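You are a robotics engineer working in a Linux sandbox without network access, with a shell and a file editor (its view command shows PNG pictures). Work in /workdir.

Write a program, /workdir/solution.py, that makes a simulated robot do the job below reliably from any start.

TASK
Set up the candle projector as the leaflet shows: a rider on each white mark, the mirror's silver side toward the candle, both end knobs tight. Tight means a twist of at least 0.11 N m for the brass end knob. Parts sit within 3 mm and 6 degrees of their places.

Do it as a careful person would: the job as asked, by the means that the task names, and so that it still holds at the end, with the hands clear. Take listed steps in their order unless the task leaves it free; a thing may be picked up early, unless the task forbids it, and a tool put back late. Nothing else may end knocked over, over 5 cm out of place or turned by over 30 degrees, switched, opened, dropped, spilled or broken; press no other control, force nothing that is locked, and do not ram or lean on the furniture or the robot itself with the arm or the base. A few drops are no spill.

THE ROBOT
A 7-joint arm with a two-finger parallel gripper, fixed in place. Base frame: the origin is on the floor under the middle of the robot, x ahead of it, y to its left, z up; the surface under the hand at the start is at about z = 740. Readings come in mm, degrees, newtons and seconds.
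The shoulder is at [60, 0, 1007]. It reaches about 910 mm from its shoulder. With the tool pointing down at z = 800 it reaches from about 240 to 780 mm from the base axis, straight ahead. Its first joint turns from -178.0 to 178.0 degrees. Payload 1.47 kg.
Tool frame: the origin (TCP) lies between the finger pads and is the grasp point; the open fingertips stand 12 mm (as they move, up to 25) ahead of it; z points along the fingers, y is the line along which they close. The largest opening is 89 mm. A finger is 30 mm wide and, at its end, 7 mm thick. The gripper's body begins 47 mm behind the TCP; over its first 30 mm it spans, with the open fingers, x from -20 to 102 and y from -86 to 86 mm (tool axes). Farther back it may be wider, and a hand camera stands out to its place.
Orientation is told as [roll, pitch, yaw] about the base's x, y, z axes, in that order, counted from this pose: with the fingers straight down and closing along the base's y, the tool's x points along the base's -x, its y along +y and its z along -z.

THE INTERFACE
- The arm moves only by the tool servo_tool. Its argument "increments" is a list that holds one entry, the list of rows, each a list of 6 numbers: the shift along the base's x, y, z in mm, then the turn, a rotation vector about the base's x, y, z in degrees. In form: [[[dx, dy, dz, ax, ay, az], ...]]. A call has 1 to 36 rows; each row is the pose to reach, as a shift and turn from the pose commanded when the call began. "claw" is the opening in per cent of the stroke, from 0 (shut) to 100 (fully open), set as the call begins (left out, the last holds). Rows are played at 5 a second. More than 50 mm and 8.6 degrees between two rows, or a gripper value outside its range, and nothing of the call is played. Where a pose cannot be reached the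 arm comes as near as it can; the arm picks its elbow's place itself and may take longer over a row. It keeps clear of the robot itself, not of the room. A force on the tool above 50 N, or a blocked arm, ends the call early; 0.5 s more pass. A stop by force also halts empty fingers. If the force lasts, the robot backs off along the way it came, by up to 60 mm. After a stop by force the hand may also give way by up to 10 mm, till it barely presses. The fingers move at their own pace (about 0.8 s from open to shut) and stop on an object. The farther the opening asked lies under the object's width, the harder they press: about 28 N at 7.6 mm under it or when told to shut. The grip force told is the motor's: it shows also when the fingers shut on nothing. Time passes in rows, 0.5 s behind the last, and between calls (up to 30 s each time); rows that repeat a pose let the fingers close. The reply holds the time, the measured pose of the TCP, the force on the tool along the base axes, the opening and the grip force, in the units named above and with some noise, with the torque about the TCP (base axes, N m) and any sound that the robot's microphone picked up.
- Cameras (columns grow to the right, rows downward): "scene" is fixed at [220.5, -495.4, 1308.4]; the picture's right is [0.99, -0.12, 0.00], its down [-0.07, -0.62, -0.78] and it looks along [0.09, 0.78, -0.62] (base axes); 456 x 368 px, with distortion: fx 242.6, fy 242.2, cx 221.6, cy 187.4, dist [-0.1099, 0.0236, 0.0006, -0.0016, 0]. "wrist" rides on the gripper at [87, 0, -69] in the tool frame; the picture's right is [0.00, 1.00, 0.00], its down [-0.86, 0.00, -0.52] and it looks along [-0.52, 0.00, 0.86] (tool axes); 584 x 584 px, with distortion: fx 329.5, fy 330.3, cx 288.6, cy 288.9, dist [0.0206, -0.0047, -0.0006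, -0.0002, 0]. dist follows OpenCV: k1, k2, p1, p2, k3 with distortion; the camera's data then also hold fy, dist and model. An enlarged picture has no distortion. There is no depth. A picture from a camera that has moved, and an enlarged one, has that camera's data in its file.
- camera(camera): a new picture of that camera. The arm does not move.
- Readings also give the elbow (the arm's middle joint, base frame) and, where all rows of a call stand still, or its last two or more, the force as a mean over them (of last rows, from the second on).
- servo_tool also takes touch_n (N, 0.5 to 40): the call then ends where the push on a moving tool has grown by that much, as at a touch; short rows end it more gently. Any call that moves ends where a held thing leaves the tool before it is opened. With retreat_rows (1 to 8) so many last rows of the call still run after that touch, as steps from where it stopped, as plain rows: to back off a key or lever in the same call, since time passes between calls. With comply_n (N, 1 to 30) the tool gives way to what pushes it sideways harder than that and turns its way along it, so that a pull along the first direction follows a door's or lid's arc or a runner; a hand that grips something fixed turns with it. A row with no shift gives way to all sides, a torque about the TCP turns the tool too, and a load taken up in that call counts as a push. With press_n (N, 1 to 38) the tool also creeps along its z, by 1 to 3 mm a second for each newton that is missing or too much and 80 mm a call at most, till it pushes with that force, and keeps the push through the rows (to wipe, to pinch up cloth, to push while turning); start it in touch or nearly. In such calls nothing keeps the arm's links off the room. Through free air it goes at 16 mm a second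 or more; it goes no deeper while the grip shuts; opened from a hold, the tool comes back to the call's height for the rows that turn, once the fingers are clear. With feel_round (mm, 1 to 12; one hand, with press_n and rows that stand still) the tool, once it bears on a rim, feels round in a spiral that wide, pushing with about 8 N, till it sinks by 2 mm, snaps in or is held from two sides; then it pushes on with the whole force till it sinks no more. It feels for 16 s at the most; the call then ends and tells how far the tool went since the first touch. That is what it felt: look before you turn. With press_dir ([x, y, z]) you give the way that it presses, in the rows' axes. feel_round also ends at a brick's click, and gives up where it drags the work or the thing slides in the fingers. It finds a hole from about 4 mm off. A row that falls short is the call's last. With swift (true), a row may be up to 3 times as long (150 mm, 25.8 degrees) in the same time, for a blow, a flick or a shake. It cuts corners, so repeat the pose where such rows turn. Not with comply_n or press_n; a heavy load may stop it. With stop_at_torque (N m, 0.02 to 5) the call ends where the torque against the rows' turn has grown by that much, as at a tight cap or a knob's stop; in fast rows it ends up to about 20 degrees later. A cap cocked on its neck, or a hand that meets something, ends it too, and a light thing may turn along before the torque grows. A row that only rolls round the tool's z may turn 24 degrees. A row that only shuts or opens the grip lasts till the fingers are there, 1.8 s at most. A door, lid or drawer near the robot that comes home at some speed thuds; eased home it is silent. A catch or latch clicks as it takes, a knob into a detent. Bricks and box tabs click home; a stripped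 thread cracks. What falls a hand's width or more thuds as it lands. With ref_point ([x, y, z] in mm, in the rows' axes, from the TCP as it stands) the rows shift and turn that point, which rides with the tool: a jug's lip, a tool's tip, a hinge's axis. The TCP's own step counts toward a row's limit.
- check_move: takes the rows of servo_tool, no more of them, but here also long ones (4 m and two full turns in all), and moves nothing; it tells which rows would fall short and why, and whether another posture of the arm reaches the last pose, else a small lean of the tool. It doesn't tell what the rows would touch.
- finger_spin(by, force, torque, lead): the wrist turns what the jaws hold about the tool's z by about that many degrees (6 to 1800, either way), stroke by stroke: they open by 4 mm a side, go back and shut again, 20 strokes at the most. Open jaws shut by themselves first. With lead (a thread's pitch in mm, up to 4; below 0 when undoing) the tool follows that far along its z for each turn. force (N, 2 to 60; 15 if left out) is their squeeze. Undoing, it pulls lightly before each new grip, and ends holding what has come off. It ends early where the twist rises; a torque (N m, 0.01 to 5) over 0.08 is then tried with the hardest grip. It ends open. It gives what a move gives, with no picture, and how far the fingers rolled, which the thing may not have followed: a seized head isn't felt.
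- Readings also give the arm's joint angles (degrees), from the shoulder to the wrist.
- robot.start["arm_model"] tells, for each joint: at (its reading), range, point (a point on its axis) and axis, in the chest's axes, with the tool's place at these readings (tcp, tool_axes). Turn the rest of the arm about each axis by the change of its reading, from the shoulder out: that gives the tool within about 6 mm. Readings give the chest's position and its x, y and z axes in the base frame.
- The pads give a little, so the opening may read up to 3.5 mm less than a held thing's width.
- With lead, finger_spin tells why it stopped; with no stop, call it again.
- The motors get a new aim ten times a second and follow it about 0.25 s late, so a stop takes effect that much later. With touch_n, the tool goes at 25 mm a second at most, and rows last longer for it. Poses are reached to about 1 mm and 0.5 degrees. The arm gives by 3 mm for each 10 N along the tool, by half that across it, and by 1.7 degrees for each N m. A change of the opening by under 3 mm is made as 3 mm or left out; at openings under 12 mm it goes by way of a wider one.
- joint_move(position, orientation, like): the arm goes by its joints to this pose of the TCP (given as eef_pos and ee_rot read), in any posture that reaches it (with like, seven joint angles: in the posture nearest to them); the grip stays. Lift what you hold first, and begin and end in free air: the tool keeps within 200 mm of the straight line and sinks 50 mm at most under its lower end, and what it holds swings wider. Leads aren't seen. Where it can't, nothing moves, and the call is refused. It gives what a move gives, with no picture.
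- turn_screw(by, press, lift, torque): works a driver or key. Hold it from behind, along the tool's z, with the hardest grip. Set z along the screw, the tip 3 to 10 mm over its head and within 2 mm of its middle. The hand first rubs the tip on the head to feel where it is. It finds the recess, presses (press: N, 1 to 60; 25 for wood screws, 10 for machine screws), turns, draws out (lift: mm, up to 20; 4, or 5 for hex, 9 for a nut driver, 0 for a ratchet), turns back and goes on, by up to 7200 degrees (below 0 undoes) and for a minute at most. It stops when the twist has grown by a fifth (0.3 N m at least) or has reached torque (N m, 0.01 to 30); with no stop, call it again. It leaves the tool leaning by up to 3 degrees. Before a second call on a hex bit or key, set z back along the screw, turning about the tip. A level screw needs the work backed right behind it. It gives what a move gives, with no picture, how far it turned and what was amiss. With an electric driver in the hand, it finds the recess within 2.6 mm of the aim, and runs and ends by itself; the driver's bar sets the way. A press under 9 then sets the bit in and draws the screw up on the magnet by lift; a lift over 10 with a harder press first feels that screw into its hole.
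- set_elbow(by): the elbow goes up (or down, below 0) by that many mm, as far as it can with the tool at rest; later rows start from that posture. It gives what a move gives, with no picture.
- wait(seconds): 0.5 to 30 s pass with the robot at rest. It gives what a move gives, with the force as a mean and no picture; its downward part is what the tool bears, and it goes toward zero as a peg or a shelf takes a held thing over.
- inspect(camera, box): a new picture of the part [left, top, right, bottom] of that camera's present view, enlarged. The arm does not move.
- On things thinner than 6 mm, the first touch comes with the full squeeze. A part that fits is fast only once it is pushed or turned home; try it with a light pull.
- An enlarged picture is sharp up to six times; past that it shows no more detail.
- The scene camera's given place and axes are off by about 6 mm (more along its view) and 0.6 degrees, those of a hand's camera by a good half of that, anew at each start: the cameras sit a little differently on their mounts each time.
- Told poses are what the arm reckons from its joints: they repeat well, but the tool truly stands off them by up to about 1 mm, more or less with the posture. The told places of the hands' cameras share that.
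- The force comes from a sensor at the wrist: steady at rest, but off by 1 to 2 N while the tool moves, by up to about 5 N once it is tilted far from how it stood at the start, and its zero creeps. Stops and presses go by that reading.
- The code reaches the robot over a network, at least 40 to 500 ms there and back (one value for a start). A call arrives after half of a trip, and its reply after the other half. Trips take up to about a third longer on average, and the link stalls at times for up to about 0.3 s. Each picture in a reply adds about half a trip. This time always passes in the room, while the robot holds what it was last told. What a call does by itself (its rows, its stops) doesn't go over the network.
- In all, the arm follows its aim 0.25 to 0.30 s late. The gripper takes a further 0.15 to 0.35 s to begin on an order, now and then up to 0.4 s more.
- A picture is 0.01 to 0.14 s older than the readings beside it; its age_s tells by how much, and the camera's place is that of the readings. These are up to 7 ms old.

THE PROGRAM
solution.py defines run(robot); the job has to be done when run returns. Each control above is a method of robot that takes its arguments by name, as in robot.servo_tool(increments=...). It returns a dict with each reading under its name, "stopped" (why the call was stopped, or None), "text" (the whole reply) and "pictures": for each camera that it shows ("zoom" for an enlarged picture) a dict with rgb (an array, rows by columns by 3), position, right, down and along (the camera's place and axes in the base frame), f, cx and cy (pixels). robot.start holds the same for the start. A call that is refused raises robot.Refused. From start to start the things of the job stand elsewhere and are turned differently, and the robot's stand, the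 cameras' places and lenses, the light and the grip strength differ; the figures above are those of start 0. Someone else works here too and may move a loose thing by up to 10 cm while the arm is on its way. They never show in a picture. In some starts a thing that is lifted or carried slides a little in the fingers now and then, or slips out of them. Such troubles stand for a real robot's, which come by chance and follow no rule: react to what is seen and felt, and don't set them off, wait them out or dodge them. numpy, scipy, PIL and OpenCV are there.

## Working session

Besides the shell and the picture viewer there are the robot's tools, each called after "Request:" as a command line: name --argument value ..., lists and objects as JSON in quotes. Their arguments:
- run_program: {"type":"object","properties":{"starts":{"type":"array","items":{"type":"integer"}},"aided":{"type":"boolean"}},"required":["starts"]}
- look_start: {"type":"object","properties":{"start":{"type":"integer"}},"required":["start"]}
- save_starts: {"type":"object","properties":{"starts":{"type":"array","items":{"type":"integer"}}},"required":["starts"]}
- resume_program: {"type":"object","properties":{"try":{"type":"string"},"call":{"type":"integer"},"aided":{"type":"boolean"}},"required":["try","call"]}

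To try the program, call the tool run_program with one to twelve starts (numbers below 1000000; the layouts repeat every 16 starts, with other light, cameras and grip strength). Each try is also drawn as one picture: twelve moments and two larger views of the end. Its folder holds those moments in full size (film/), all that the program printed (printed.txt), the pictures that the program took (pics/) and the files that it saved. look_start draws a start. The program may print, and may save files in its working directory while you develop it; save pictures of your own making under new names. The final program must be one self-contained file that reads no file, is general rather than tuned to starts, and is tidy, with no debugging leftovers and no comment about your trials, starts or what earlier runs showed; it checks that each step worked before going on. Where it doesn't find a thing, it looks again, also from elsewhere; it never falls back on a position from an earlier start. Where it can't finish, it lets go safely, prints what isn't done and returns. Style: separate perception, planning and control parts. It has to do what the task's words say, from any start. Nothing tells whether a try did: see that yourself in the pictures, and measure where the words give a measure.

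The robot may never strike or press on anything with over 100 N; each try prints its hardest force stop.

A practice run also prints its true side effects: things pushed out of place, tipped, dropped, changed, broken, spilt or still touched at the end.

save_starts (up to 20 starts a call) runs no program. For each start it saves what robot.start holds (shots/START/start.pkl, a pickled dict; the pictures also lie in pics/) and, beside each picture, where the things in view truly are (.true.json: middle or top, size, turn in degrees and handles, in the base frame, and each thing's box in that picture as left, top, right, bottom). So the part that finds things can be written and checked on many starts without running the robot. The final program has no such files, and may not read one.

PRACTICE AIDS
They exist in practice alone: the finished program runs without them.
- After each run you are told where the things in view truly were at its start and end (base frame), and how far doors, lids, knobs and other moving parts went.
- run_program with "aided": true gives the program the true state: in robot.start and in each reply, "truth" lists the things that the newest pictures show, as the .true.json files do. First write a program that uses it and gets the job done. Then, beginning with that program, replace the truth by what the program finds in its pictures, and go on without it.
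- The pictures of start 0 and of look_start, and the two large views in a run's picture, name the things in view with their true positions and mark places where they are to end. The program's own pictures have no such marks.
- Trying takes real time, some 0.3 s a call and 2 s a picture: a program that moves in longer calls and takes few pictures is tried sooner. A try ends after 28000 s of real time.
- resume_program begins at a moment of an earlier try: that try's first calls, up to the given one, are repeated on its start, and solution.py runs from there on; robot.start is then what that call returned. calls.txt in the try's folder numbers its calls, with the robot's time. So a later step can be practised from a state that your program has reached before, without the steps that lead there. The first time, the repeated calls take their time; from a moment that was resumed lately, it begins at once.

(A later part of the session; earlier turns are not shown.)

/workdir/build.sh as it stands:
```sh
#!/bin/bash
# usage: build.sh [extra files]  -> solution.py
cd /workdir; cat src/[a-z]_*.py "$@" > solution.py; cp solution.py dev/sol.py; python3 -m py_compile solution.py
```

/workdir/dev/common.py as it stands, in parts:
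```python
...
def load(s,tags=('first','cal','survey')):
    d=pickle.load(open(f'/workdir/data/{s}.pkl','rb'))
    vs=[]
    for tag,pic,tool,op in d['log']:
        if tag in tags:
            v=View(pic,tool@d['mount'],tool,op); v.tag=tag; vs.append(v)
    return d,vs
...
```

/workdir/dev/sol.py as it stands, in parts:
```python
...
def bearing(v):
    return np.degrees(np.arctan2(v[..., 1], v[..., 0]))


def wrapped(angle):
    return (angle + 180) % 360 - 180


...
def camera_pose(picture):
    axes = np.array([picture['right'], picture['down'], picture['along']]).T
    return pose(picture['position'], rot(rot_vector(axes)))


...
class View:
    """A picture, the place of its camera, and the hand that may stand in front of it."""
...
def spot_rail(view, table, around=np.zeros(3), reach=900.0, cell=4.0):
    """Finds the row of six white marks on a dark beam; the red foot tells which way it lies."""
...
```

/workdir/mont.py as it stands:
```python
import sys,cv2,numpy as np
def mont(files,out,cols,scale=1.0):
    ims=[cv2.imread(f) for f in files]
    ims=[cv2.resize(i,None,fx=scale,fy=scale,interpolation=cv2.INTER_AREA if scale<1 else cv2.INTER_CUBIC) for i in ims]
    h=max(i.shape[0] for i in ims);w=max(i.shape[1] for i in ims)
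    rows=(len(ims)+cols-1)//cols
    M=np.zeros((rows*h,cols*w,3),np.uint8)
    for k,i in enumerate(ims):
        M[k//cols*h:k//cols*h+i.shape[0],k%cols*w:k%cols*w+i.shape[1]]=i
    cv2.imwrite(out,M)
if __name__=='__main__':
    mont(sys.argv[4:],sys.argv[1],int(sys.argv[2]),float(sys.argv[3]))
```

```bash
cd /workdir && cat src/f_job.py; cat tmp/dbg.py tmp/inj.py tmp/r1.py tmp/ed.py dev/rec.py dev/v1.py
```

```text
# ======================================================================================
# The job
# ======================================================================================

class Survey:
    """Finds the rail, the trays and the parts, and finds again what is lost."""

    def __init__(self, robot, hand, scene):
        self.robot, self.hand, self.scene = robot, hand, scene

    @property
    def outward(self):
        return bearing(self.scene.bench[:3, 0])

    def glimpses(self):
        """Views in which to look for the rail: the fixed camera's first, then the hand's from all round."""
        picture, arm = self.robot.start['pictures']['scene'], self.hand.arm
        yield View(picture, camera_pose(picture))
        lookout = shifted(arm.aim, 100 * Z)
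        lookout[:3, :3] = leaning(bearing(lookout[:3, 3]) + 180, 0)
        for turn in (0, -25, 25, -50, 50):
            self.hand.travel(turned(Z * turn) @ lookout)
            yield self.hand.camera.wide()
            picture = self.robot.camera(camera='scene')['pictures']['scene']
            yield View(picture, camera_pose(picture))

    def find_rail(self):
        """Gives a view of the whole rail from above."""
        scene = self.scene
        for glimpse in self.glimpses():
            scene.rail = spot_rail(glimpse, scene.table)
            for side in (0, 180) if scene.rail is not None else ():
                view = self.hand.look(apply(scene.rail, RAIL_TOP * Z), 330, self.outward + side, 20)
                rail = spot_rail(view, scene.table, scene.rail[:3, 3], 300)
                if rail is not None:
                    scene.rail = rail
                    return view
            scene.rail = None
        raise Trouble('the rail is not to be seen')

    def sweep(self, heading=None):
        return [self.hand.look(apply(self.scene.bench, (depth, along, TRAY_TOP)), 300, heading)
                for depth, way in ((-90, 1), (-270, -1)) for along in steps(450, 225) * way]

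    def explore(self):
        """Calibrates the hand's camera on the rail's marks, and maps the bench."""
        scene, wide, close = self.scene, [self.find_rail()], []
        nearest = apply(scene.rail, (np.clip(apply(inv(scene.rail), scene.shoulder)[0], -100, 100), 0, RAIL_TOP))
        for side, tilt in ((90, 30), (90, 0), (90, -20), (-90, -20), (-90, 0), (-90, 30)):
            close.append(self.hand.look(nearest, 220, self.outward + side, tilt))
            scene.mount, scene.rail, _ = calibrate(wide + close, scene.mount, scene.rail, 14 if len(close) < 5 else 4)
        for heading in (None, self.outward + 90, self.outward - 90):
            wide += self.sweep(heading)
            scene.mount, scene.rail, support = calibrate(wide + close, scene.mount, scene.rail, 3)
            scene.table, scene.white = scene.rail[2, 3], white_of(wide + close, scene.rail)
            for view in wide:
                view.white = scene.white
            scene.trays = spot_trays(wide, scene)
            report('calibration', support)
            if len(scene.trays) == len(TRAYS):
                break
        if not scene.trays:
            raise Trouble('the trays are not to be seen')
        search = Search(scene, wide)
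        for kind, count in KIT.items():
            parts = [Part(kind) for _ in range(count)]
            scene.parts += parts
            search.find(parts, kind.rests[:2 if kind in (HOLDER, CANDLE) else 1], scene.region())

    def seek(self, part):
        """Looks for a lost part: round its trace from several sides, then all over the bench."""
        scene, views = self.scene, []
        if part.trace is not None:
            spot = np.array([*part.trace[:2], scene.table + TRAY_TOP])
            for side in (90, 0, -90, 180):
                views.append(self.hand.look(spot, 280, self.outward + side))
                if len(views) > 2 and part.pose is None:
                    Search(scene, views).find([part], part.kind.rests, scene.region(spot, 160), 6)
                if part.pose is not None:
                    break
        if part.pose is None:
            views += self.sweep(self.outward + 90)
            Search(scene, views).find([part], part.kind.rests, scene.region())
        part.sure = part.pose is not None
        note_seek(self, part, views)

    def check_rail(self):
        """Measures the rail anew at both of its ends."""
        scene = self.scene
        recover_rail(scene, self.hand.look(apply(scene.rail, RAIL_TOP * Z), 330, self.outward, 20))
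        for x in (-STUD_X, STUD_X):
            self.hand.face(apply(scene.rail, (x, 0, RAIL_TOP)), 200, self.outward + 180, 0)
            locate_rail(scene, self.hand.camera.close(apply(scene.rail, grid((x - 30, x + 30), (-55, 55), (0,)))))

    def check_column(self, seats):
        """Measures the parts of seats that stand on one another; gives the support for each.
        The camera is set a little toward the black foot, so that it has the mirror's silver side before it."""
        scene, supports = self.scene, np.zeros(len(seats))
        boxes = sum((seat.kind.shape.bulk.at(seat.part.pose) for seat in seats), Boxes())
        across = apply(scene.bench, -X) - scene.bench[:3, 3]
        for slant, tilt in ((0.8, -10), (-0.8, -10), (0.3, 10)):
            self.hand.face(boxes.corners().mean(0), 200, bearing(across + slant * scene.rail[:3, 0]), tilt)
            view = self.hand.camera.close(boxes.corners(), 25)
            locate_rail(scene, view)
            for k in np.nonzero(supports < 0.75)[0]:
                slack = (0.3, 0.3, 3, 1, 1, 4) if seats[k].thread else (3, 3, 1, 1, 1, 4)
                supports[k] = max(supports[k], locate_resting(scene, seats[k].part, view, slack))
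            if supports.min() >= 0.75:
                break
        return supports


class Job:
    """Fills the leaflet's seats in their order, and goes back to any whose part does not sit right."""
    TABLE = 740.0
    PATIENCE = 12

    def __init__(self, robot):
        arm, kinematics = Arm(robot), Kinematics(robot.start)
        mount = inv(arm.pose) @ camera_pose(robot.start['pictures']['wrist'])
        self.scene = Scene(self.TABLE, mount, kinematics.shoulder)
        self.planner = Planner(kinematics, self.scene)
        self.hand = Hand(arm, Camera(robot, arm, self.scene), self.planner, self.scene)
        self.survey = Survey(robot, self.hand, self.scene)
        self.seats = seats_of_leaflet()

    def column(self, seat):
        """The filled seats that stand on the same place of the rail as this one, from the bottom up."""
        return [other for other in self.seats if other.filled and other.base is seat.base]

    def choose(self, seat):
        """The next part to move for the seat's sake, and the way to move it."""
        scene = self.scene
        goal, loose = scene.goal(seat), [p for p in scene.parts if p.kind is seat.kind and not p.fitted]
        for part in loose:
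            if part.pose is None:
                self.survey.seek(part)
        known = [part for part in loose if part.pose is not None]
        for part in sorted(known, key=lambda p: (len(p.shunned), p.pose[2, 2] > 0.9, norm(p.middle - goal[:3, 3]))):
            if other := scene.in_the_way(part, part.pose) or scene.in_the_way(part, goal):
                while upper := scene.in_the_way(other, other.pose):
                    other = upper
                return other, self.planner.clearing(other)
            if plan := self.planner.transfer(part, goal):
                return part, plan
        raise Trouble(f'no {seat.kind.name} can be {"taken" if known else "found"}')

    def fill(self, seat):
        part, plan = self.choose(seat)
        report('plan', part.kind.name, part.middle, 'tilt', angle_between((plan.source @ plan.grasp)[:3, 2], -Z), 'w', plan.width, 'stopover' if plan.stopover is not None else '')
        self.hand.take(part, plan)
        if plan.stopover is not None:
            return self.hand.set_down(plan.stopover)
        self.hand.insert(seat)
        seat.part, part.fitted = part, True
        support = self.hand.examine(part, (3, 3, 1, 1, 1, 4))
        if support < 0.75:
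            support = self.survey.check_column([seat])[0]
        self.judge(seat, support, 1.3 if seat.kind is RIDER else 2.4)

    def screw(self, seat):
        knob, seated = seat.part, self.scene.goal(seat)
        self.hand.tighten(knob, *self.planner.twisting(knob, seated), max(self.scene.misfit(seat)[0][2], 0))
        knob.pose, seat.tight = seated, True
        self.review(seat)

    def judge(self, seat, support, tolerance):
        """Empties the seat, and those above it, if its part is gone or does not sit right."""
        shift, turn = self.scene.misfit(seat)
        height = shift[2] - seat.thread * (not seat.tight)
        report('placed', seat.name, support, shift, turn)
        if support >= 0.5 and norm(shift[:2]) < tolerance and abs(height) < 2.5 and norm(turn) < 5:
            return
        if seat.tight:
            seat.tight = False
            raise Trouble(f'{seat.name} is not down on the rail')
        if support < 0.5:
            seat.part.lose(seat.part.middle)
        column = self.column(seat)
        for upper in column[column.index(seat):]:
            upper.part.fitted, upper.part = False, None
        raise Trouble(f'{seat.name} does not sit right')

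    def review(self, seat):
        column = self.column(seat)
        for filled, support in zip(column, self.survey.check_column(column) if column else ()):
            self.judge(filled, support, 2.5)

    def next_seat(self):
        return next((seat for seat in self.seats if not seat.done and seat.attempts < self.PATIENCE
                     and (seat.under is None or seat.under.done)), None)

    def attempt(self, seat):
        seat.attempts += 1
        if self.hand.load:
            self.hand.set_down()
        if seat.attempts % 3 == 0:
            self.survey.check_rail()
            self.review(seat)
        if not seat.filled:
            self.fill(seat)
        if seat.filled and seat.thread:
            self.screw(seat)

    def assemble(self):
        while seat := self.next_seat():
            report('==', seat.name)
            attempted(self.attempt, seat)
            dump_scene(self, f'scene{_N[0]}.pkl')

    def inspect(self):
        """Goes over the whole rail once more."""
        if self.hand.load:
            attempted(self.hand.set_down)
        attempted(self.survey.check_rail)
        for seat in self.seats:
            if seat.under is None and not self.hand.load:
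                attempted(self.review, seat)

    def perform(self):
        self.survey.explore()
        dump_scene(self, f'scene{_N[0]}.pkl'); report('survey', [p.kind.name for p in self.scene.parts if p.pose is None], untwist(self.scene.rail))
        while self.next_seat():
            self.assemble()
            self.inspect()

    def withdraw(self):
        """Leaves the hand empty, open and well above the trays."""
        if self.hand.load:
            self.hand.set_down()
        if self.scene.rail is not None:
            self.hand.face(apply(self.scene.bench, -170 * X), 330)


def attempted(step, *arguments):
    try:
        step(*arguments)
    except Trouble as trouble:
        report('TROUBLE', trouble)


def run(robot):
    job = Job(robot)
    attempted(job.perform)
    attempted(job.withdraw)
    left = [seat.name for seat in job.seats if not seat.done]
    print('Not done: ' + ', '.join(left) + '.' if left else 'The projector is set up.')

import pickle, time as _time, traceback
np.set_printoptions(suppress=True,precision=2,linewidth=200)
_F=[None]; _N=[0]; _T=[0.0]
def report(*a):
    if _F[0] is None: _F[0]=open('log.txt','w')
    print(f'[{_N[0]} {_T[0]:.0f}s]',*[np.round(x,2) if isinstance(x,(float,np.floating)) else x for x in a],file=_F[0],flush=True)
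class Spy:
    def __init__(s,r): s.r=r; s.start=r.start; s.Refused=r.Refused; s.F=open('arm.txt','w')
    def __getattr__(s,name):
        def call(**k):
            try: rep=getattr(s.r,name)(**k)
            except s.r.Refused as e:
                print('REFUSED',name,e,file=s.F,flush=True); raise
            _N[0]+=1
            if 'eef_pos' in rep:
                _T[0]=rep['time']
                extra=[l for l in rep['text'].split('\n') if not l.startswith(('time','eef','ee_rot','wrist_','grip','joint','elbow','chest','mean'))]
                o={a:b for a,b in k.items() if a not in('increments','position','orientation','like')}
                inc=k.get('increments')
                print(_N[0],name[:5],(len(inc[0]),np.round(inc[0][-1],1).tolist()) if inc else '',{a:np.round(np.array(b,float),2).tolist() for a,b in o.items()} or '',rep['eef_pos'],rep['ee_rot'],'F',rep['wrist_force'],'T',rep['wrist_torque'],'w',rep['grip_width'],'q',np.round(rep['joint angles']).astype(int).tolist(),extra or '',file=s.F,flush=True)
            return rep
        return call
def _draw(v,items):
    im=np.ascontiguousarray(v.rgb[...,::-1])
    for sh,T,bl,col in items:
        for u in v.project(v.contour(sh,T,bl)[0]): cv2.circle(im,tuple((u*16).astype(int)),14,col,-1,cv2.LINE_AA,4)
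    return im
_fit=fit; _best=best_fit; _last=[None,[]]; _rec=[]; _depth=[0]
def _name(shape): return next((k.name for k in KIT if k.shape is shape),'rail')
def _log(shape,T,R,s,views,slack,blockers,axes,n=1):
    v=views[0]
    if len(views)==1 and not v.distortion.any():
        if _last[0] is not v: _last[:]=[v,[]]; cv2.imwrite(f'r{_N[0]:04d}.jpg',v.rgb[...,::-1],[1,96])
        if _last[1] and _last[1][-1][0] is shape and norm(difference(_last[1][-1][1],T)[3:])>90: return
        _last[1].append((shape,R))
        d=np.r_[(apply(R,shape.middle)-apply(T,shape.middle))@axes,difference(T,R)[3:]@axes]
        report('   fit',_name(shape),f'{s:.2f}',d,f'x{n}' if n>1 else '')
        _rec.append((_N[0],_name(shape),T,R,dict(f=v.focus[0],fy=v.focus[1],cx=v.centre[0],cy=v.centre[1]),v.place,v.tool,v.hand.poses,v.hand.halves,v.white,slack,blockers.poses,blockers.halves,axes))
def fit(shape,T,views,slack,reach=3.0,blockers=Boxes(),axes=np.eye(3)):
    R,s=_fit(shape,T,views,slack,reach,blockers,axes)
    if _depth[0]: _depth[0]+=1
    else: _log(shape,T,R,s,views,slack,blockers,axes)
    return R,s
def best_fit(shape,starts,views,slack,reach,blockers=Boxes(),axes=np.eye(3),**k):
    _depth[0]=1; R,s=_best(shape,starts,views,slack,reach,blockers,axes,**k); n=_depth[0]-1; _depth[0]=0
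    _log(shape,starts[0],R,s,views,slack,blockers,axes,n); return R,s
_wide=Camera.wide; _views=[]
def _w(self):
    v=_wide(self); v.n=_N[0]; v.opening=self.arm.opening; cv2.imwrite(f'w{_N[0]:04d}.png',v.rgb[...,::-1]); _views.append((_N[0],v.place,v.tool,self.arm.opening)); return v
Camera.wide=_w
_job=[None]; _init=Job.__init__
def _i(self,robot): _init(self,robot); _job[0]=self
Job.__init__=_i
def note_seek(survey,part,views):
    report('seek',part.kind.name,part.trace,len(views),part.sure and (part.middle,part.pose[2,:3]))
    dump_scene(_job[0],f'seek{_N[0]}.scene'); v=views[0]
    pickle.dump((survey.scene.parts.index(part),dict(f=v.focus[0],fy=v.focus[1],cx=v.centre[0],cy=v.centre[1],dist=v.distortion),[(v.n,v.place,v.tool,v.opening) for v in views]),open(f'seek{_N[0]}.pkl','wb'))
def inject_drops(chance,most=1,seed=None):
    rng=np.random.default_rng(seed); carry=Hand.carry; count={}
    def dropping(self,goal):
        arm,load=self.arm,self.load
        if rng.random()<chance and count.get(load.part,0)<most:
            count[load.part]=count.get(load.part,0)+1
            route=self.planner.route(arm.aim,arm.joints,goal@inv(load.held),hand_boxes(load.width)+load.bulk)
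            k=rng.integers(1,len(route)+1); report('INJECT',load.part.kind.name,k,len(route),apply(route[k-1]@load.held,load.part.kind.shape.middle))
            arm.play(route[:k]); arm.play(route[np.minimum(np.arange(k,k+2),len(route)-1)],load.width+14); arm.rest(); arm.grip(0); self.check(False)
        carry(self,goal)
    Hand.carry=dropping
def finish_debug(job):
    pickle.dump((_rec,_views),open('fits.pkl','wb')); report('cpu',_time.process_time())
def dump_scene(job,f='scene.pkl'):
    sc=job.scene
    pickle.dump((sc.table,sc.mount,sc.white,sc.rail,[(TRAYS.index(a),b) for a,b in sc.trays],[(p.kind.name,p.pose,p.fitted) for p in sc.parts],[None if s.part is None else sc.parts.index(s.part) for s in job.seats],[(p.trace,p.sure) for p in sc.parts],[s.tight for s in job.seats]),open(f,'wb'))
def load_scene(job,f):
    sc=job.scene; N={k.name:k for k in KIT}
    sc.table,sc.mount,sc.white,sc.rail,tr,ps,se,ex,ti=pickle.load(open(f,'rb'))
    sc.trays=[(TRAYS[i],T) for i,T in tr]; sc.parts=[Part(N[n],T,f) for n,T,f in ps]
    for s,i,t in zip(job.seats,se,ti): s.part=None if i is None else sc.parts[i]; s.tight=t
    for p,(a,b) in zip(sc.parts,ex): p.trace,p.sure=a,b
def resumed(robot,layout,scene_file):
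    spy=Spy(robot); st=pickle.load(open(f'/workdir/shots/{layout}/start.pkl','rb'))
    now=robot.wait(seconds=0.5); pic=robot.camera(camera='wrist')['pictures']['wrist']
    spy.start={**st,**now,'pictures':{'wrist':pic,'scene':st['pictures']['scene']}}
    job=Job(spy); load_scene(job,scene_file); return job

inject_drops(0.6); Job.PATIENCE=5
_run=run
def run(robot):
    try: _run(Spy(robot))
    except Exception:
        report(traceback.format_exc()); print(traceback.format_exc()[-300:])
    finish_debug(_job[0])
def sub(f,a,b,n=1):
    s=open(f).read(); assert s.count(a)>=1,(f,a); open(f,'w').write(s.replace(a,b) if n==0 else s.replace(a,b,n))
def between(f,a,b,new):
    s=open(f).read(); i=s.index(a); j=s.index(b,i) if b else len(s); open(f,'w').write(s[:i]+new+s[j:])
A,B,C,D,E,F=['/workdir/src/'+n+'.py' for n in('a_geometry','b_models','c_perception','d_planning','e_control','f_job')]
from common import *
import glob,os
N={k.name:k for k in KIT}
def records(run,name=None):
    rec,_=pickle.load(open(f'/workdir/runs/{run}/fits.pkl','rb'))
    out=[]
    for n,nm,T,R,intr,place,tool,hp,hh,white,slack,bp,bh,axes in rec:
        if name and nm!=name: continue
        out.append(dict(n=n,name=nm,T=T,R=R,intr=intr,place=place,tool=tool,hand=Boxes(hp,hh),white=white,slack=slack,blockers=Boxes(bp,bh),axes=axes,run=run))
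    return out
@cache
def _index(run):
    return [(json.load(open(f)),f[:-4]+'png') for f in sorted(glob.glob(f"/workdir/runs/{run}/pics/*_zoom.json"))]
def view_of(r):
    f=f"/workdir/runs/{r['run']}/r{r['n']:04d}.jpg"
    if not os.path.exists(f):
        c=[g for j,g in _index(r['run']) if abs(j['cx']-r['intr']['cx'])<.06 and abs(j['cy']-r['intr']['cy'])<.06 and abs(j['f']-r['intr']['f'])<.06 and norm(np.array(j['position'])-r['place'][:3,3])<12]
        if not c: return None
        f=min(c,key=lambda g:abs(int(os.path.basename(g).split('_')[0])-r['n']))
    v=View({**r['intr'],'rgb':cv2.imread(f)[...,::-1].copy()},r['place'],r['tool'],0,r['white']); v.hand=r['hand']; v.file=f
    return v
class J: pass
def load_seek(run,n):
    job=J(); job.scene=sc=Scene(740,None,np.array([60,0,1007.])); job.seats=seats_of_leaflet(); load_scene(job,f'/workdir/runs/{run}/seek{n}.scene')
    i,intr,vs=pickle.load(open(f'/workdir/runs/{run}/seek{n}.pkl','rb'))
    views=[View({**intr,'rgb':cv2.imread(f'/workdir/runs/{run}/w{k:04d}.png')[...,::-1].copy()},pl,tool,op,sc.white) for k,pl,tool,op in vs]
    return sc,sc.parts[i],views
def crop(v,items,point,size=300,scale=1.0):
    im=draw(v,items,scale); u=v.project(np.array(point,float))*scale
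    return cv2.getRectSubPix(im,(size,size),tuple(map(float,u)))
def label(im,t): cv2.putText(im,t,(3,14),0,.45,(0,0,0),3); cv2.putText(im,t,(3,14),0,.45,(0,255,255),1); return im
from rec import *
ims=[]
for a in sys.argv[1:]:
    s,n=a.split(':'); run=s if '_' in s else f'023_start{s}'; sc,p,V=load_seek(run,int(n)); pt=p.middle if p.pose is not None else [*p.trace[:2],770]
    for v in V[:2]: ims.append(label(crop(v,[(p.kind.shape,p.pose)] if p.pose is not None else [],pt,260,1.0 if p.pose is None else 1.7),f'{a} {p.kind.name}'))
save(ims,6)
```

```bash
cd /workdir && ./build.sh tmp/dbg.py tmp/r1.py && cp -r src tmp/src_024
```

```text
(no output)
```

Request:
run_program --starts '[26,27,28,29,14,15,22]'

```text
start 26: the program ran to its end; ended at 1789 s after 1078 calls; force stops 0; side effects: none; picture: runs/024_start26/film.png
truly, at the start (base frame, mm): optical rail middle [397.0, 606.0, 762.0], turned -45.0 degrees; rail rider middle [35.0, 796.0, 780.0], turned -45.0 degrees; rail rider middle [84.0, 747.0, 780.0], turned -45.0 degrees; rail rider middle [134.0, 698.0, 780.0], turned -45.0 degrees; rail rider middle [184.0, 649.0, 780.0], turned -45.0 degrees; rail rider middle [234.0, 600.0, 780.0], turned -45.0 degrees; rail rider middle [284.0, 550.0, 780.0], turned -45.0 degrees; brass candle holder middle [107.0, 528.0, 766.0], turned 140.0 degrees; beeswax stub middle [205.0, 506.0, 768.0], turned -45.0 degrees; slotted holder middle [293.0, 410.0, 774.0], turned -45.0 degrees; blue-backed mirror middle [523.0, 301.0, 781.0], turned -45.0 degrees; slotted holder middle [349.0, 354.0, 774.0], turned -45.0 degrees; green-framed condenser middle [353.0, 471.0, 781.0], turned -45.0 degrees; slotted holder middle [473.0, 113.0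, 766.0], turned -114.0 degrees; arrow transparency middle [580.0, 245.0, 781.0], turned -45.0 degrees; slotted holder middle [633.0, 325.0, 766.0], turned 142.0 degrees
truly, at the end (base frame, mm): optical rail middle [397.0, 606.0, 762.0], turned -45.0 degrees; rail rider middle [524.0, 479.0, 778.0], turned 135.0 degrees; rail rider middle [472.0, 529.0, 778.0], turned -45.0 degrees; rail rider middle [422.0, 581.0, 778.0], turned -45.0 degrees; rail rider middle [269.0, 733.0, 778.0], turned -45.0 degrees; rail rider middle [320.0, 682.0, 778.0], turned 135.0 degrees; rail rider middle [371.0, 631.0, 778.0], turned 135.0 degrees; brass candle holder middle [319.0, 683.0, 804.0], turned 135.0 degrees; beeswax stub middle [319.0, 683.0, 839.0], turned -45.0 degrees; slotted holder middle [269.0, 733.0, 804.0], turned 135.0 degrees; blue-backed mirror middle [269.0, 734.0, 853.0], turned -45.0 degrees; slotted holder middle [371.0, 631.0, 804.0], turned 135.0 degrees; green-framed condenser middle [371.0, 631.0, 853.0], turned 135.0 degrees; slotted holder middle [524.0, 479.0, 804.0], turned 135.0 degrees; arrow transparency middle [422.0, 582.0, 853.0], turned -45.0 degrees; slotted holder middle [473.0, 529.0, 804.0], turned -45.0 degrees
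The projector is set up.

start 27: the program ran to its end; ended at 1455 s after 770 calls; force stops 0; side effects: none; picture: runs/024_start27/film.png
truly, at the start (base frame, mm): optical rail middle [609.0, 98.0, 762.0], turned -90.0 degrees; rail rider middle [486.0, 493.0, 780.0], turned -89.0 degrees; rail rider middle [487.0, 423.0, 780.0], turned -89.0 degrees; rail rider middle [489.0, 353.0, 780.0], turned -89.0 degrees; rail rider middle [490.0, 283.0, 780.0], turned -89.0 degrees; rail rider middle [491.0, 213.0, 780.0], turned -89.0 degrees; rail rider middle [492.0, 143.0, 780.0], turned -89.0 degrees; brass candle holder middle [403.0, 256.0, 774.0], turned -89.0 degrees; beeswax stub middle [334.0, 219.0, 761.0], turned 10.0 degrees; slotted holder middle [330.0, 129.0, 766.0], turned -3.0 degrees; blue-backed mirror middle [483.0, -207.0, 781.0], turned -90.0 degrees; slotted holder middle [397.0, -47.0, 774.0], turned -90.0 degrees; green-framed condenser middle [483.0, 33.0, 781.0], turned -90.0 degrees; slotted holder middle [562.0, -259.0, 766.0], turned -124.0 degrees; arrow transparency middle [483.0, -287.0, 781.0], turned -90.0 degrees; slotted holder middle [327.0, -290.0, 749.0], turned -125.0 degrees
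truly, at the end (base frame, mm): optical rail middle [608.0, 98.0, 762.0], turned -90.0 degrees; rail rider middle [608.0, -82.0, 778.0], turned 90.0 degrees; rail rider middle [608.0, -11.0, 778.0], turned 90.0 degrees; rail rider middle [608.0, 61.0, 778.0], turned 90.0 degrees; rail rider middle [609.0, 278.0, 778.0], turned -90.0 degrees; rail rider middle [609.0, 206.0, 778.0], turned 90.0 degrees; rail rider middle [609.0, 133.0, 778.0], turned 90.0 degrees; brass candle holder middle [609.0, 205.0, 804.0], turned 1.0 degrees; slotted holder middle [608.0, 61.0, 804.0], turned 90.0 degrees; blue-backed mirror middle [609.0, 278.0, 853.0], turned -90.0 degrees; slotted holder middle [609.0, 134.0, 804.0], turned -90.0 degrees; green-framed condenser middle [609.0, 134.0, 853.0], turned -90.0 degrees; slotted holder middle [608.0, -11.0, 804.0], turned 90.0 degrees; arrow transparency middle [609.0, 61.0, 853.0], turned -90.0 degrees; slotted holder middle [608.0, 278.0, 804.0], turned 90.0 degrees; red-framed objective middle [609.0, -10.0, 853.0], turned -90.0 degrees
The projector is set up.

start 28: the program ran to its end; ended at 0 s after 0 calls; force stops 0; side effects: none; picture: runs/024_start28/film.png
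truly, at the start (base frame, mm): optical rail middle [658.0, 198.0, 762.0], turned -90.0 degrees; rail rider middle [531.0, 598.0, 780.0], turned -90.0 degrees; rail rider middle [531.0, 528.0, 780.0], turned -90.0 degrees; rail rider middle [531.0, 458.0, 780.0], turned -90.0 degrees; rail rider middle [531.0, 388.0, 780.0], turned -90.0 degrees; rail rider middle [531.0, 318.0, 780.0], turned -90.0 degrees; rail rider middle [531.0, 248.0, 780.0], turned -90.0 degrees; brass candle holder middle [444.0, 363.0, 774.0], turned -90.0 degrees; beeswax stub middle [396.0, 266.0, 761.0], turned 25.0 degrees; slotted holder middle [361.0, 161.0, 749.0], turned -3.0 degrees; blue-backed mirror middle [533.0, -107.0, 781.0], turned -90.0 degrees; slotted holder middle [447.0, 53.0, 774.0], turned -90.0 degrees; green-framed condenser middle [533.0, 133.0, 781.0], turned -90.0 degrees; slotted holder middle [351.0, -11.0, 766.0], turned -103.0 degrees; arrow transparency middle [533.0, -187.0, 781.0], turned -90.0 degrees; slotted holder middle [447.0, -107.0, 774.0], turned -90.0 degrees
truly, at the end (base frame, mm): optical rail middle [658.0, 198.0, 762.0], turned -90.0 degrees; rail rider middle [531.0, 598.0, 780.0], turned -90.0 degrees; rail rider middle [531.0, 528.0, 780.0], turned -90.0 degrees; rail rider middle [531.0, 458.0, 780.0], turned -90.0 degrees; rail rider middle [531.0, 388.0, 780.0], turned -90.0 degrees; rail rider middle [531.0, 318.0, 780.0], turned -90.0 degrees; rail rider middle [531.0, 248.0, 780.0], turned -90.0 degrees; brass candle holder middle [444.0, 363.0, 774.0], turned -90.0 degrees; beeswax stub middle [396.0, 266.0, 761.0], turned 25.0 degrees; slotted holder middle [361.0, 161.0, 749.0], turned -3.0 degrees; blue-backed mirror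 middle [533.0, -107.0, 781.0], turned -90.0 degrees; slotted holder middle [447.0, 53.0, 774.0], turned -90.0 degrees; green-framed condenser middle [533.0, 133.0, 781.0], turned -90.0 degrees; slotted holder middle [351.0, -11.0, 766.0], turned -103.0 degrees; arrow transparency middle [533.0, -187.0, 781.0], turned -90.0 degrees; slotted holder middle [447.0, -107.0, 774.0], turned -90.0 degrees
Not done: the knob at the red foot, the knob at the black foot, the rider on mark 1, the rider on mark 2, the rider on mark 3, the rider on mark 4, the rider on mark 5, the rider on mark 6, the slotted holder on mark 1, the candle holder on mark 2, the slotted holder on mark 3, the slotted holder on mark 4, the slotted holder on mark 5, the slotted holder on mark 6, the mirror, the candle, the green condenser, the arrow slide, the red objective, the white screen.

start 29: the program ran to its end; ended at 1482 s after 704 calls; force stops 0; side effects: none; picture: runs/024_start29/film.png
truly, at the start (base frame, mm): optical rail middle [609.0, 98.0, 762.0], turned -90.0 degrees; rail rider middle [485.0, 483.0, 780.0], turned -89.0 degrees; rail rider middle [486.0, 413.0, 780.0], turned -89.0 degrees; rail rider middle [487.0, 343.0, 780.0], turned -89.0 degrees; rail rider middle [488.0, 273.0, 780.0], turned -89.0 degrees; rail rider middle [490.0, 203.0, 780.0], turned -89.0 degrees; rail rider middle [491.0, 133.0, 780.0], turned -89.0 degrees; brass candle holder middle [402.0, 247.0, 774.0], turned -89.0 degrees; beeswax stub middle [345.0, 167.0, 761.0], turned 165.0 degrees; slotted holder middle [386.0, 31.0, 774.0], turned -87.0 degrees; blue-backed mirror middle [484.0, -204.0, 781.0], turned -87.0 degrees; slotted holder middle [390.0, -49.0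, 774.0], turned -87.0 degrees; green-framed condenser middle [471.0, 35.0, 781.0], turned -87.0 degrees; slotted holder middle [334.0, -140.0, 766.0], turned -129.0 degrees; arrow transparency middle [489.0, -284.0, 781.0], turned -87.0 degrees; slotted holder middle [398.0, -209.0, 774.0], turned -87.0 degrees
truly, at the end (base frame, mm): optical rail middle [609.0, 97.0, 762.0], turned -90.0 degrees; rail rider middle [609.0, -83.0, 778.0], turned 90.0 degrees; rail rider middle [609.0, -11.0, 778.0], turned 90.0 degrees; rail rider middle [609.0, 61.0, 778.0], turned -90.0 degrees; rail rider middle [609.0, 277.0, 778.0], turned 90.0 degrees; rail rider middle [609.0, 206.0, 778.0], turned 90.0 degrees; rail rider middle [609.0, 133.0, 778.0], turned 90.0 degrees; slotted holder middle [609.0, 277.0, 804.0], turned 90.0 degrees; blue-backed mirror middle [610.0, 277.0, 853.0], turned -90.0 degrees; slotted holder middle [609.0, 133.0, 804.0], turned -90.0 degrees; green-framed condenser middle [610.0, 133.0, 853.0], turned 90.0 degrees; slotted holder middle [609.0, 61.0, 804.0], turned 90.0 degrees; arrow transparency middle [609.0, 61.0, 853.0], turned 90.0 degrees; slotted holder middle [610.0, -11.0, 804.0], turned -90.0 degrees; red-framed objective middle [610.0, -11.0, 853.0], turned -90.0 degrees; slotted holder middle [609.0, -83.0, 804.0], turned 90.0 degrees
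The projector is set up.

start 14: the program ran to its end; ended at 1700 s after 880 calls; force stops 0; side effects: none; picture: runs/024_start14/film.png
truly, at the start (base frame, mm): optical rail middle [394.0, 597.0, 762.0], turned -46.0 degrees; rail rider middle [23.0, 798.0, 780.0], turned -45.0 degrees; rail rider middle [73.0, 749.0, 780.0], turned -45.0 degrees; rail rider middle [122.0, 699.0, 780.0], turned -45.0 degrees; rail rider middle [172.0, 650.0, 780.0], turned -45.0 degrees; rail rider middle [221.0, 600.0, 780.0], turned -45.0 degrees; rail rider middle [271.0, 551.0, 780.0], turned -45.0 degrees; brass candle holder middle [111.0, 520.0, 766.0], turned -53.0 degrees; beeswax stub middle [206.0, 421.0, 761.0], turned 79.0 degrees; slotted holder middle [212.0, 357.0, 749.0], turned 22.0 degrees; blue-backed mirror middle [523.0, 301.0, 781.0], turned -45.0 degrees; slotted holder middle [330.0, 299.0, 766.0], turned -109.0 degrees; green-framed condenser middle [353.0, 471.0, 781.0], turned -45.0 degrees; slotted holder middle [430.0, 151.0, 766.0], turned 150.0 degrees; arrow transparency middle [580.0, 245.0, 781.0], turned -45.0 degrees; slotted holder middle [406.0, 222.0, 766.0], turned -104.0 degrees
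truly, at the end (base frame, mm): optical rail middle [394.0, 596.0, 762.0], turned -46.0 degrees; rail rider middle [519.0, 467.0, 778.0], turned 135.0 degrees; rail rider middle [469.0, 519.0, 778.0], turned 135.0 degrees; rail rider middle [419.0, 570.0, 778.0], turned -45.0 degrees; rail rider middle [267.0, 725.0, 778.0], turned -46.0 degrees; rail rider middle [318.0, 673.0, 778.0], turned 134.0 degrees; rail rider middle [368.0, 621.0, 778.0], turned 134.0 degrees; brass candle holder middle [318.0, 673.0, 804.0], turned -48.0 degrees; beeswax stub middle [318.0, 673.0, 839.0], turned -87.0 degrees; slotted holder middle [267.0, 725.0, 804.0], turned -46.0 degrees; blue-backed mirror middle [267.0, 726.0, 853.0], turned -46.0 degrees; slotted holder middle [368.0, 621.0, 804.0], turned -45.0 degrees; green-framed condenser middle [368.0, 621.0, 853.0], turned -45.0 degrees; slotted holder middle [469.0, 519.0, 804.0], turned -45.0 degrees; arrow transparency middle [419.0, 570.0, 853.0], turned -45.0 degrees; slotted holder middle [419.0, 570.0, 804.0], turned -45.0 degrees
The projector is set up.

start 15: the program ran to its end; ended at 1671 s after 744 calls; force stops 0; side effects: none; picture: runs/024_start15/film.png
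truly, at the start (base frame, mm): optical rail middle [651.0, 151.0, 762.0], turned -89.0 degrees; rail rider middle [482.0, 556.0, 780.0], turned -87.0 degrees; rail rider middle [485.0, 486.0, 780.0], turned -87.0 degrees; rail rider middle [488.0, 416.0, 780.0], turned -87.0 degrees; rail rider middle [491.0, 346.0, 780.0], turned -87.0 degrees; rail rider middle [494.0, 277.0, 780.0], turned -87.0 degrees; rail rider middle [497.0, 207.0, 780.0], turned -87.0 degrees; brass candle holder middle [405.0, 318.0, 774.0], turned -87.0 degrees; beeswax stub middle [442.0, 146.0, 761.0], turned 164.0 degrees; slotted holder middle [393.0, 94.0, 766.0], turned 107.0 degrees; blue-backed mirror middle [533.0, -157.0, 781.0], turned -90.0 degrees; slotted holder middle [447.0, 3.0, 774.0], turned -90.0 degrees; green-framed condenser middle [533.0, 83.0, 781.0], turned -90.0 degrees; slotted holder middle [374.0, -71.0, 766.0], turned -25.0 degrees; arrow transparency middle [533.0, -237.0, 781.0], turned -90.0 degrees; slotted holder middle [360.0, -170.0, 766.0], turned -71.0 degrees
truly, at the end (base frame, mm): optical rail middle [651.0, 151.0, 762.0], turned -89.0 degrees; rail rider middle [654.0, -29.0, 778.0], turned -89.0 degrees; rail rider middle [652.0, 43.0, 778.0], turned -89.0 degrees; rail rider middle [651.0, 115.0, 778.0], turned 91.0 degrees; rail rider middle [648.0, 331.0, 778.0], turned 91.0 degrees; rail rider middle [649.0, 259.0, 778.0], turned 91.0 degrees; rail rider middle [651.0, 187.0, 778.0], turned -89.0 degrees; slotted holder middle [648.0, 331.0, 804.0], turned 91.0 degrees; blue-backed mirror middle [648.0, 331.0, 853.0], turned -89.0 degrees; slotted holder middle [651.0, 187.0, 804.0], turned 91.0 degrees; green-framed condenser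 middle [651.0, 186.0, 853.0], turned -89.0 degrees; slotted holder middle [651.0, 115.0, 804.0], turned 91.0 degrees; arrow transparency middle [651.0, 115.0, 853.0], turned -89.0 degrees; slotted holder middle [654.0, -29.0, 804.0], turned -89.0 degrees; red-framed objective middle [653.0, 43.0, 853.0], turned -89.0 degrees; slotted holder middle [653.0, 43.0, 804.0], turned 91.0 degrees
The projector is set up.

start 22: the program ran to its end; ended at 1382 s after 727 calls; force stops 0; side effects: none; picture: runs/024_start22/film.png
truly, at the start (base frame, mm): optical rail middle [361.0, 571.0, 762.0], turned -45.0 degrees; rail rider middle [-17.0, 754.0, 780.0], turned -43.0 degrees; rail rider middle [34.0, 706.0, 780.0], turned -43.0 degrees; rail rider middle [85.0, 658.0, 780.0], turned -43.0 degrees; rail rider middle [136.0, 610.0, 780.0], turned -43.0 degrees; rail rider middle [187.0, 562.0, 780.0], turned -43.0 degrees; rail rider middle [237.0, 514.0, 780.0], turned -43.0 degrees; brass candle holder middle [94.0, 529.0, 774.0], turned -43.0 degrees; beeswax stub middle [57.0, 458.0, 748.0], turned 120.0 degrees; slotted holder middle [221.0, 318.0, 766.0], turned 46.0 degrees; blue-backed mirror middle [488.0, 266.0, 781.0], turned -45.0 degrees; slotted holder middle [314.0, 318.0, 774.0], turned -45.0 degrees; green-framed condenser middle [318.0, 436.0, 781.0], turned -45.0 degrees; slotted holder middle [324.0, 173.0, 766.0], turned 87.0 degrees; arrow transparency middle [544.0, 209.0, 781.0], turned -45.0 degrees; slotted holder middle [598.0, 307.0, 766.0], turned -61.0 degrees
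truly, at the end (base frame, mm): optical rail middle [361.0, 570.0, 762.0], turned -45.0 degrees; rail rider middle [488.0, 443.0, 778.0], turned 135.0 degrees; rail rider middle [438.0, 494.0, 778.0], turned 135.0 degrees; rail rider middle [387.0, 546.0, 778.0], turned -46.0 degrees; rail rider middle [235.0, 698.0, 778.0], turned 135.0 degrees; rail rider middle [285.0, 647.0, 778.0], turned -45.0 degrees; rail rider middle [336.0, 596.0, 778.0], turned 135.0 degrees; brass candle holder middle [285.0, 647.0, 804.0], turned 45.0 degrees; beeswax stub middle [285.0, 647.0, 839.0], turned 36.0 degrees; slotted holder middle [235.0, 698.0, 804.0], turned -45.0 degrees; blue-backed mirror middle [234.0, 698.0, 853.0], turned -45.0 degrees; slotted holder middle [337.0, 596.0, 804.0], turned 135.0 degrees; green-framed condenser middle [337.0, 597.0, 853.0], turned -45.0 degrees; slotted holder middle [438.0, 494.0, 804.0], turned 135.0 degrees; arrow transparency middle [387.0, 546.0, 853.0], turned -46.0 degrees; slotted holder middle [387.0, 545.0, 804.0], turned 134.0 degrees
The projector is set up.
```

```bash
cd /workdir; cat runs/024_start28/log.txt; cat runs/024_start28/arm.txt; for s in 26 27 29 14 15 22; do echo == $s; grep -E "TROUBLE|seek|survey|tight|cpu" runs/024_start$s/log.txt; done; ls runs/024_start28 runs/024_start28/*/ | head -40
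```

```text
[0 0s] TROUBLE a pose is out of reach
[0 0s] cpu 1.9
== 26
[68 68s] survey [] [396.49 606.24 740.38   0.02  -0.02 -44.97]
[77 114s] TROUBLE the fingers did not close on the end knob
[89 131s] TROUBLE the end knob cannot be set in as it is held
[195 410s] tight 2177.8 [-0.21  0.16  0.25]
[206 427s] TROUBLE the end knob is not where it was
[219 444s] seek end knob [ 62.65 646.41 773.35] 3 (array([118.84, 609.88, 773.1 ]), array([-0.,  0.,  1.]))
[300 690s] tight 2158.46 [-0.09  0.17]
[560 1057s] TROUBLE the slotted holder does not go in
[680 1194s] TROUBLE the slotted holder does not go in
[704 1241s] TROUBLE the rider on mark 1 does not sit right
[1078 1788s] cpu 132.76
== 27
[68 81s] survey [] [607.61  98.63 741.16   0.01   0.02 -89.93]
[77 128s] TROUBLE the end knob slipped out of the fingers
[90 144s] seek end knob [400.97 365.66 795.84] 3 (array([400.29, 365.12, 774.09]), array([0., 0., 1.]))
[169 389s] tight 2156.38 [-0.13  0.16  0.16  0.18]
[256 649s] tight 2144.73 [-0.07  0.18]
[415 913s] TROUBLE the slotted holder slipped out of the fingers
[428 930s] seek slotted holder [ 344.83 -253.    853.09] 3 (array([ 281.15, -334.09,  750.09]), array([-1.,  0., -0.]))
[770 1455s] cpu 111.31
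== 29
[68 87s] survey [] [609.17  96.99 739.95   0.04   0.01 -90.12]
[145 369s] tight 2147.96 [-0.1  0.2]
[230 635s] tight 2153.53 [-0.16  0.16  0.19]
[704 1482s] cpu 95.29
== 14
[67 83s] survey [] [392.12 596.49 741.38   0.04  -0.   -45.37]
[149 361s] tight 2178.19 [0.07 0.23]
[240 631s] tight 2163.59 [-0.08  0.29]
[733 1445s] TROUBLE the slotted holder on mark 6 does not sit right
[880 1700s] cpu 161.68
== 15
[68 102s] survey [] [650.54 150.58 740.62   0.06  -0.02 -89.06]
[77 152s] TROUBLE the fingers did not close on the end knob
[159 423s] tight 2159.48 [-0.15  0.14  0.16  0.16  0.16  0.21]
[169 442s] TROUBLE the end knob is not where it was
[182 464s] seek end knob [400.9  427.29 773.39] 3 (array([429.09, 495.4 , 773.52]), array([0., 0., 1.]))
[261 742s] tight 2152.98 [-0.14  0.15  0.19]
[744 1670s] cpu 99.27
== 22
[67 78s] survey [] [361.31 570.58 740.13   0.02   0.02 -45.03]
[147 346s] tight 2156.15 [-0.15  0.21]
[231 597s] tight 2153.26 [-0.17  0.16  0.18]
[530 1070s] TROUBLE the mirror cannot be set in as it is held
[726 1382s] cpu 103.94
runs/024_start28:
arm.txt
film
film.png
fits.pkl
log.txt
pics
printed.txt
solution.py

runs/024_start28/film/:
00_0s.png
01_0s.png
02_0s.png
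03_0s.png
04_0s.png
05_0s.png
06_0s.png
07_0s.png
08_0s.png
09_0s.png
10_0s.png
11_0s.png

runs/024_start28/pics/:
000_scene.json
000_scene.png
000_wrist.json
000_wrist.png
```

View /workdir/runs/024_start28/pics/000_scene.png

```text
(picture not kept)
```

```bash
cd /workdir && cat dev/common.py; cat runs/024_start28/pics/000_scene.json; ls shots shots/12
```

```text
import sys,pickle,json,time
sys.path.insert(0,'/workdir/dev')
from sol import *
np.set_printoptions(suppress=True,precision=2,linewidth=170)
STARTS=[16,1,2,3,4,21,6,7,8,9,10,11,12,13,14,15]
def load(s,tags=('first','cal','survey')):
    d=pickle.load(open(f'/workdir/data/{s}.pkl','rb'))
    vs=[]
    for tag,pic,tool,op in d['log']:
        if tag in tags:
            v=View(pic,tool@d['mount'],tool,op); v.tag=tag; vs.append(v)
    return d,vs
def truth(s):
    out=[]
    for c in ('scene','wrist'):
        d=json.load(open(f'/workdir/shots/{s%16}/pics/000_{c}.true.json')); L=d if isinstance(d,list) else d.get('things',d)
        out+=[t for t in L if 'centre' in t and not any(t['name']==o['name'] and t['centre']==o['centre'] for o in out)]
    return out
def draw(v,items,scale=1,blockers=Boxes()):
    im=cv2.resize(v.rgb[...,::-1],None,fx=scale,fy=scale,interpolation=cv2.INTER_CUBIC)
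    for sh,T in items:
        for u in v.project(v.contour(sh,T,blockers)[0]): cv2.circle(im,tuple(((u+.5)*scale*16-8).astype(int)),11,(255,0,255),-1,cv2.LINE_AA,4)
    return im
def save(ims,cols,f='/workdir/tmp/m.png'):
    h=max(i.shape[0] for i in ims);w=max(i.shape[1] for i in ims)
    M=np.zeros(((len(ims)+cols-1)//cols*h,cols*w,3),np.uint8)
    for k,i in enumerate(ims): M[k//cols*h:k//cols*h+i.shape[0],k%cols*w:k%cols*w+i.shape[1]]=i
    cv2.imwrite(f,M)
{"position": [221.0, 497.1, 1467.2], "right": [-0.9471, -0.321, 0.0], "down": [-0.2704, 0.7977, -0.539], "along": [0.173, -0.5105, -0.8423], "f": 235.5, "cx": 221.6, "cy": 187.4, "fy": 235.2, "dist": [-0.1099, 0.0236, 0.0006, -0.0016, 0], "model": "radial", "age_s": 0.05}shots:
0
1
10
11
12
13
14
15
2
3
4
5
6
7
8
9

shots/12:
pics
start.pkl
```

Request:
save_starts --starts '[28,32,33,34,35,36,37,38,39,40,41,42,43,44,45,46,47,48,49,50]'

```text
shots/28: start.pkl, pics/000_scene.true.json, pics/000_wrist.true.json
shots/32: start.pkl, pics/000_scene.true.json, pics/000_wrist.true.json
shots/33: start.pkl, pics/000_scene.true.json, pics/000_wrist.true.json
shots/34: start.pkl, pics/000_scene.true.json, pics/000_wrist.true.json
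shots/35: start.pkl, pics/000_scene.true.json, pics/000_wrist.true.json
shots/36: start.pkl, pics/000_scene.true.json, pics/000_wrist.true.json
shots/37: start.pkl, pics/000_scene.true.json, pics/000_wrist.true.json
shots/38: start.pkl, pics/000_scene.true.json, pics/000_wrist.true.json
shots/39: start.pkl, pics/000_scene.true.json, pics/000_wrist.true.json
shots/40: start.pkl, pics/000_scene.true.json, pics/000_wrist.true.json
shots/41: start.pkl, pics/000_scene.true.json, pics/000_wrist.true.json
shots/42: start.pkl, pics/000_scene.true.json, pics/000_wrist.true.json
shots/43: start.pkl, pics/000_scene.true.json, pics/000_wrist.true.json
shots/44: start.pkl, pics/000_scene.true.json, pics/000_wrist.true.json
shots/45: start.pkl, pics/000_scene.true.json, pics/000_wrist.true.json
shots/46: start.pkl, pics/000_scene.true.json, pics/000_wrist.true.json
shots/47: start.pkl, pics/000_scene.true.json, pics/000_wrist.true.json
shots/48: start.pkl, pics/000_scene.true.json, pics/000_wrist.true.json
shots/49: start.pkl, pics/000_scene.true.json, pics/000_wrist.true.json
shots/50: start.pkl, pics/000_scene.true.json, pics/000_wrist.true.json
```

Request:
save_starts --starts '[51,52,53,54,55,56,57,58,59,60,61,62,63,64,65,66,67,68,69,70]'

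```text
shots/51: start.pkl, pics/000_scene.true.json, pics/000_wrist.true.json
shots/52: start.pkl, pics/000_scene.true.json, pics/000_wrist.true.json
shots/53: start.pkl, pics/000_scene.true.json, pics/000_wrist.true.json
shots/54: start.pkl, pics/000_scene.true.json, pics/000_wrist.true.json
shots/55: start.pkl, pics/000_scene.true.json, pics/000_wrist.true.json
shots/56: start.pkl, pics/000_scene.true.json, pics/000_wrist.true.json
shots/57: start.pkl, pics/000_scene.true.json, pics/000_wrist.true.json
shots/58: start.pkl, pics/000_scene.true.json, pics/000_wrist.true.json
shots/59: start.pkl, pics/000_scene.true.json, pics/000_wrist.true.json
shots/60: start.pkl, pics/000_scene.true.json, pics/000_wrist.true.json
shots/61: start.pkl, pics/000_scene.true.json, pics/000_wrist.true.json
shots/62: start.pkl, pics/000_scene.true.json, pics/000_wrist.true.json
shots/63: start.pkl, pics/000_scene.true.json, pics/000_wrist.true.json
shots/64: start.pkl, pics/000_scene.true.json, pics/000_wrist.true.json
shots/65: start.pkl, pics/000_scene.true.json, pics/000_wrist.true.json
shots/66: start.pkl, pics/000_scene.true.json, pics/000_wrist.true.json
shots/67: start.pkl, pics/000_scene.true.json, pics/000_wrist.true.json
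shots/68: start.pkl, pics/000_scene.true.json, pics/000_wrist.true.json
shots/69: start.pkl, pics/000_scene.true.json, pics/000_wrist.true.json
shots/70: start.pkl, pics/000_scene.true.json, pics/000_wrist.true.json
```

```bash
cd /workdir/dev && export OMP_NUM_THREADS=1 OPENBLAS_NUM_THREADS=1 && cat > t10.py <<'E'
from common import *
import os
for s in sorted(map(int,os.listdir('/workdir/shots'))):
    st=pickle.load(open(f'/workdir/shots/{s}/start.pkl','rb')); pic=st['pictures']['scene']
    d=json.load(open(f'/workdir/shots/{s}/pics/000_scene.true.json')); L=d if isinstance(d,list) else d.get('things',d)
    t=[t for t in L if t['name']=='optical rail']
    v=View(pic,camera_pose(pic)); r=spot_rail(v,740.)
    if r is None: print(s,'NONE',t and t[0]['centre'], st['eef_pos'])
    else: print(s,(r[:2,3]-t[0]['centre'][:2]).round(0), round(float(wrapped(bearing(r[:3,0])-[v for k,v in t[0].items() if 'turn' in k or 'yaw' in k][0])),1),end=' | ')
E
python3 t10.py
```

```text
0 [-10. -17.] -0.3 | 1 [13. 20.] -0.5 | 2 [-15.  -8.] -0.1 | 3 [-9. -1.] 0.2 | 4 [ 3. -8.] -0.3 | 5 [-2. -5.] 0.4 | 6 [-0.  4.] 0.0 | 7 [ 3. 17.] -0.3 | 8 [-14.  -8.] 0.3 | 9 [-3. 12.] 0.5 | 10 [ 7. -0.] -0.3 | 11 [-10.  -7.] -0.1 | 12 [ 9. -6.] -0.1 | 13 [-6.  6.] 0.1 | 14 [1. 3.] 0.9 | 15 [-14. -11.] 1.1 | 28 NONE [658.0, 198.0, 762.0] [458.5, 64.0, 1076.9]
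32 [ 7. 10.] -0.0 | 33 NONE [609.0, 248.0, 762.0] [404.5, 170.5, 1031.0]
34 [-2. -8.] 0.4 | 35 [ 1. -4.] -0.6 | 36 [-6. 13.] -0.2 | 37 [-142.  230.] 173.8 | 38 [-6. -5.] -0.8 | 39 [-7. 19.] -0.1 | 40 [-0.  9.] -0.0 | 41 [5. 6.] 0.1 | 42 [ -3. -10.] -0.1 | 43 [-10.   8.] 0.0 | 44 [-13.   4.] -0.3 | 45 [ 5. 12.] -0.1 | 46 [2. 3.] 1.0 | 47 [ -3. -11.] -0.2 | 48 [ 4. 20.] -0.8 | 49 [ 6. -7.] -0.2 | 50 [ 7. -2.] 0.2 | 51 [10. -3.] -0.3 | 52 [2. 3.] -0.1 | 53 NONE [608.0, 121.0, 762.0] [457.7, 67.9, 1034.9]
54 [-10.  -0.] -0.3 | 55 [ 3. 15.] -0.6 | 56 [ 2. -4.] 0.1 | 57 [1. 8.] -0.3 | 58 [  1. -17.] 0.8 | 59 [-3. -4.] -0.0 | 60 [ 0. -6.] -0.1 | 61 [12.  7.] -0.1 | 62 [  4. -11.] 0.5 | 63 [-4.  2.] 0.2 | 64 [-8. -7.] 0.0 | 65 [ 2. 22.] -0.2 | 66 [ 1. -6.] 0.0 | 67 [-9.  1.] 0.2 | 68 [2. 3.] -0.3 | 69 [-136.  224.] -178.2 | 70 [-7.  6.] 0.2 | 
```

```bash
cd /workdir && python3 mont.py tmp/m.png 3 1.3 shots/28/pics/000_scene.png shots/33/pics/000_scene.png shots/37/pics/000_scene.png shots/53/pics/000_scene.png shots/69/pics/000_scene.png shots/5/pics/000_scene.png
```

```text
(no output)
```

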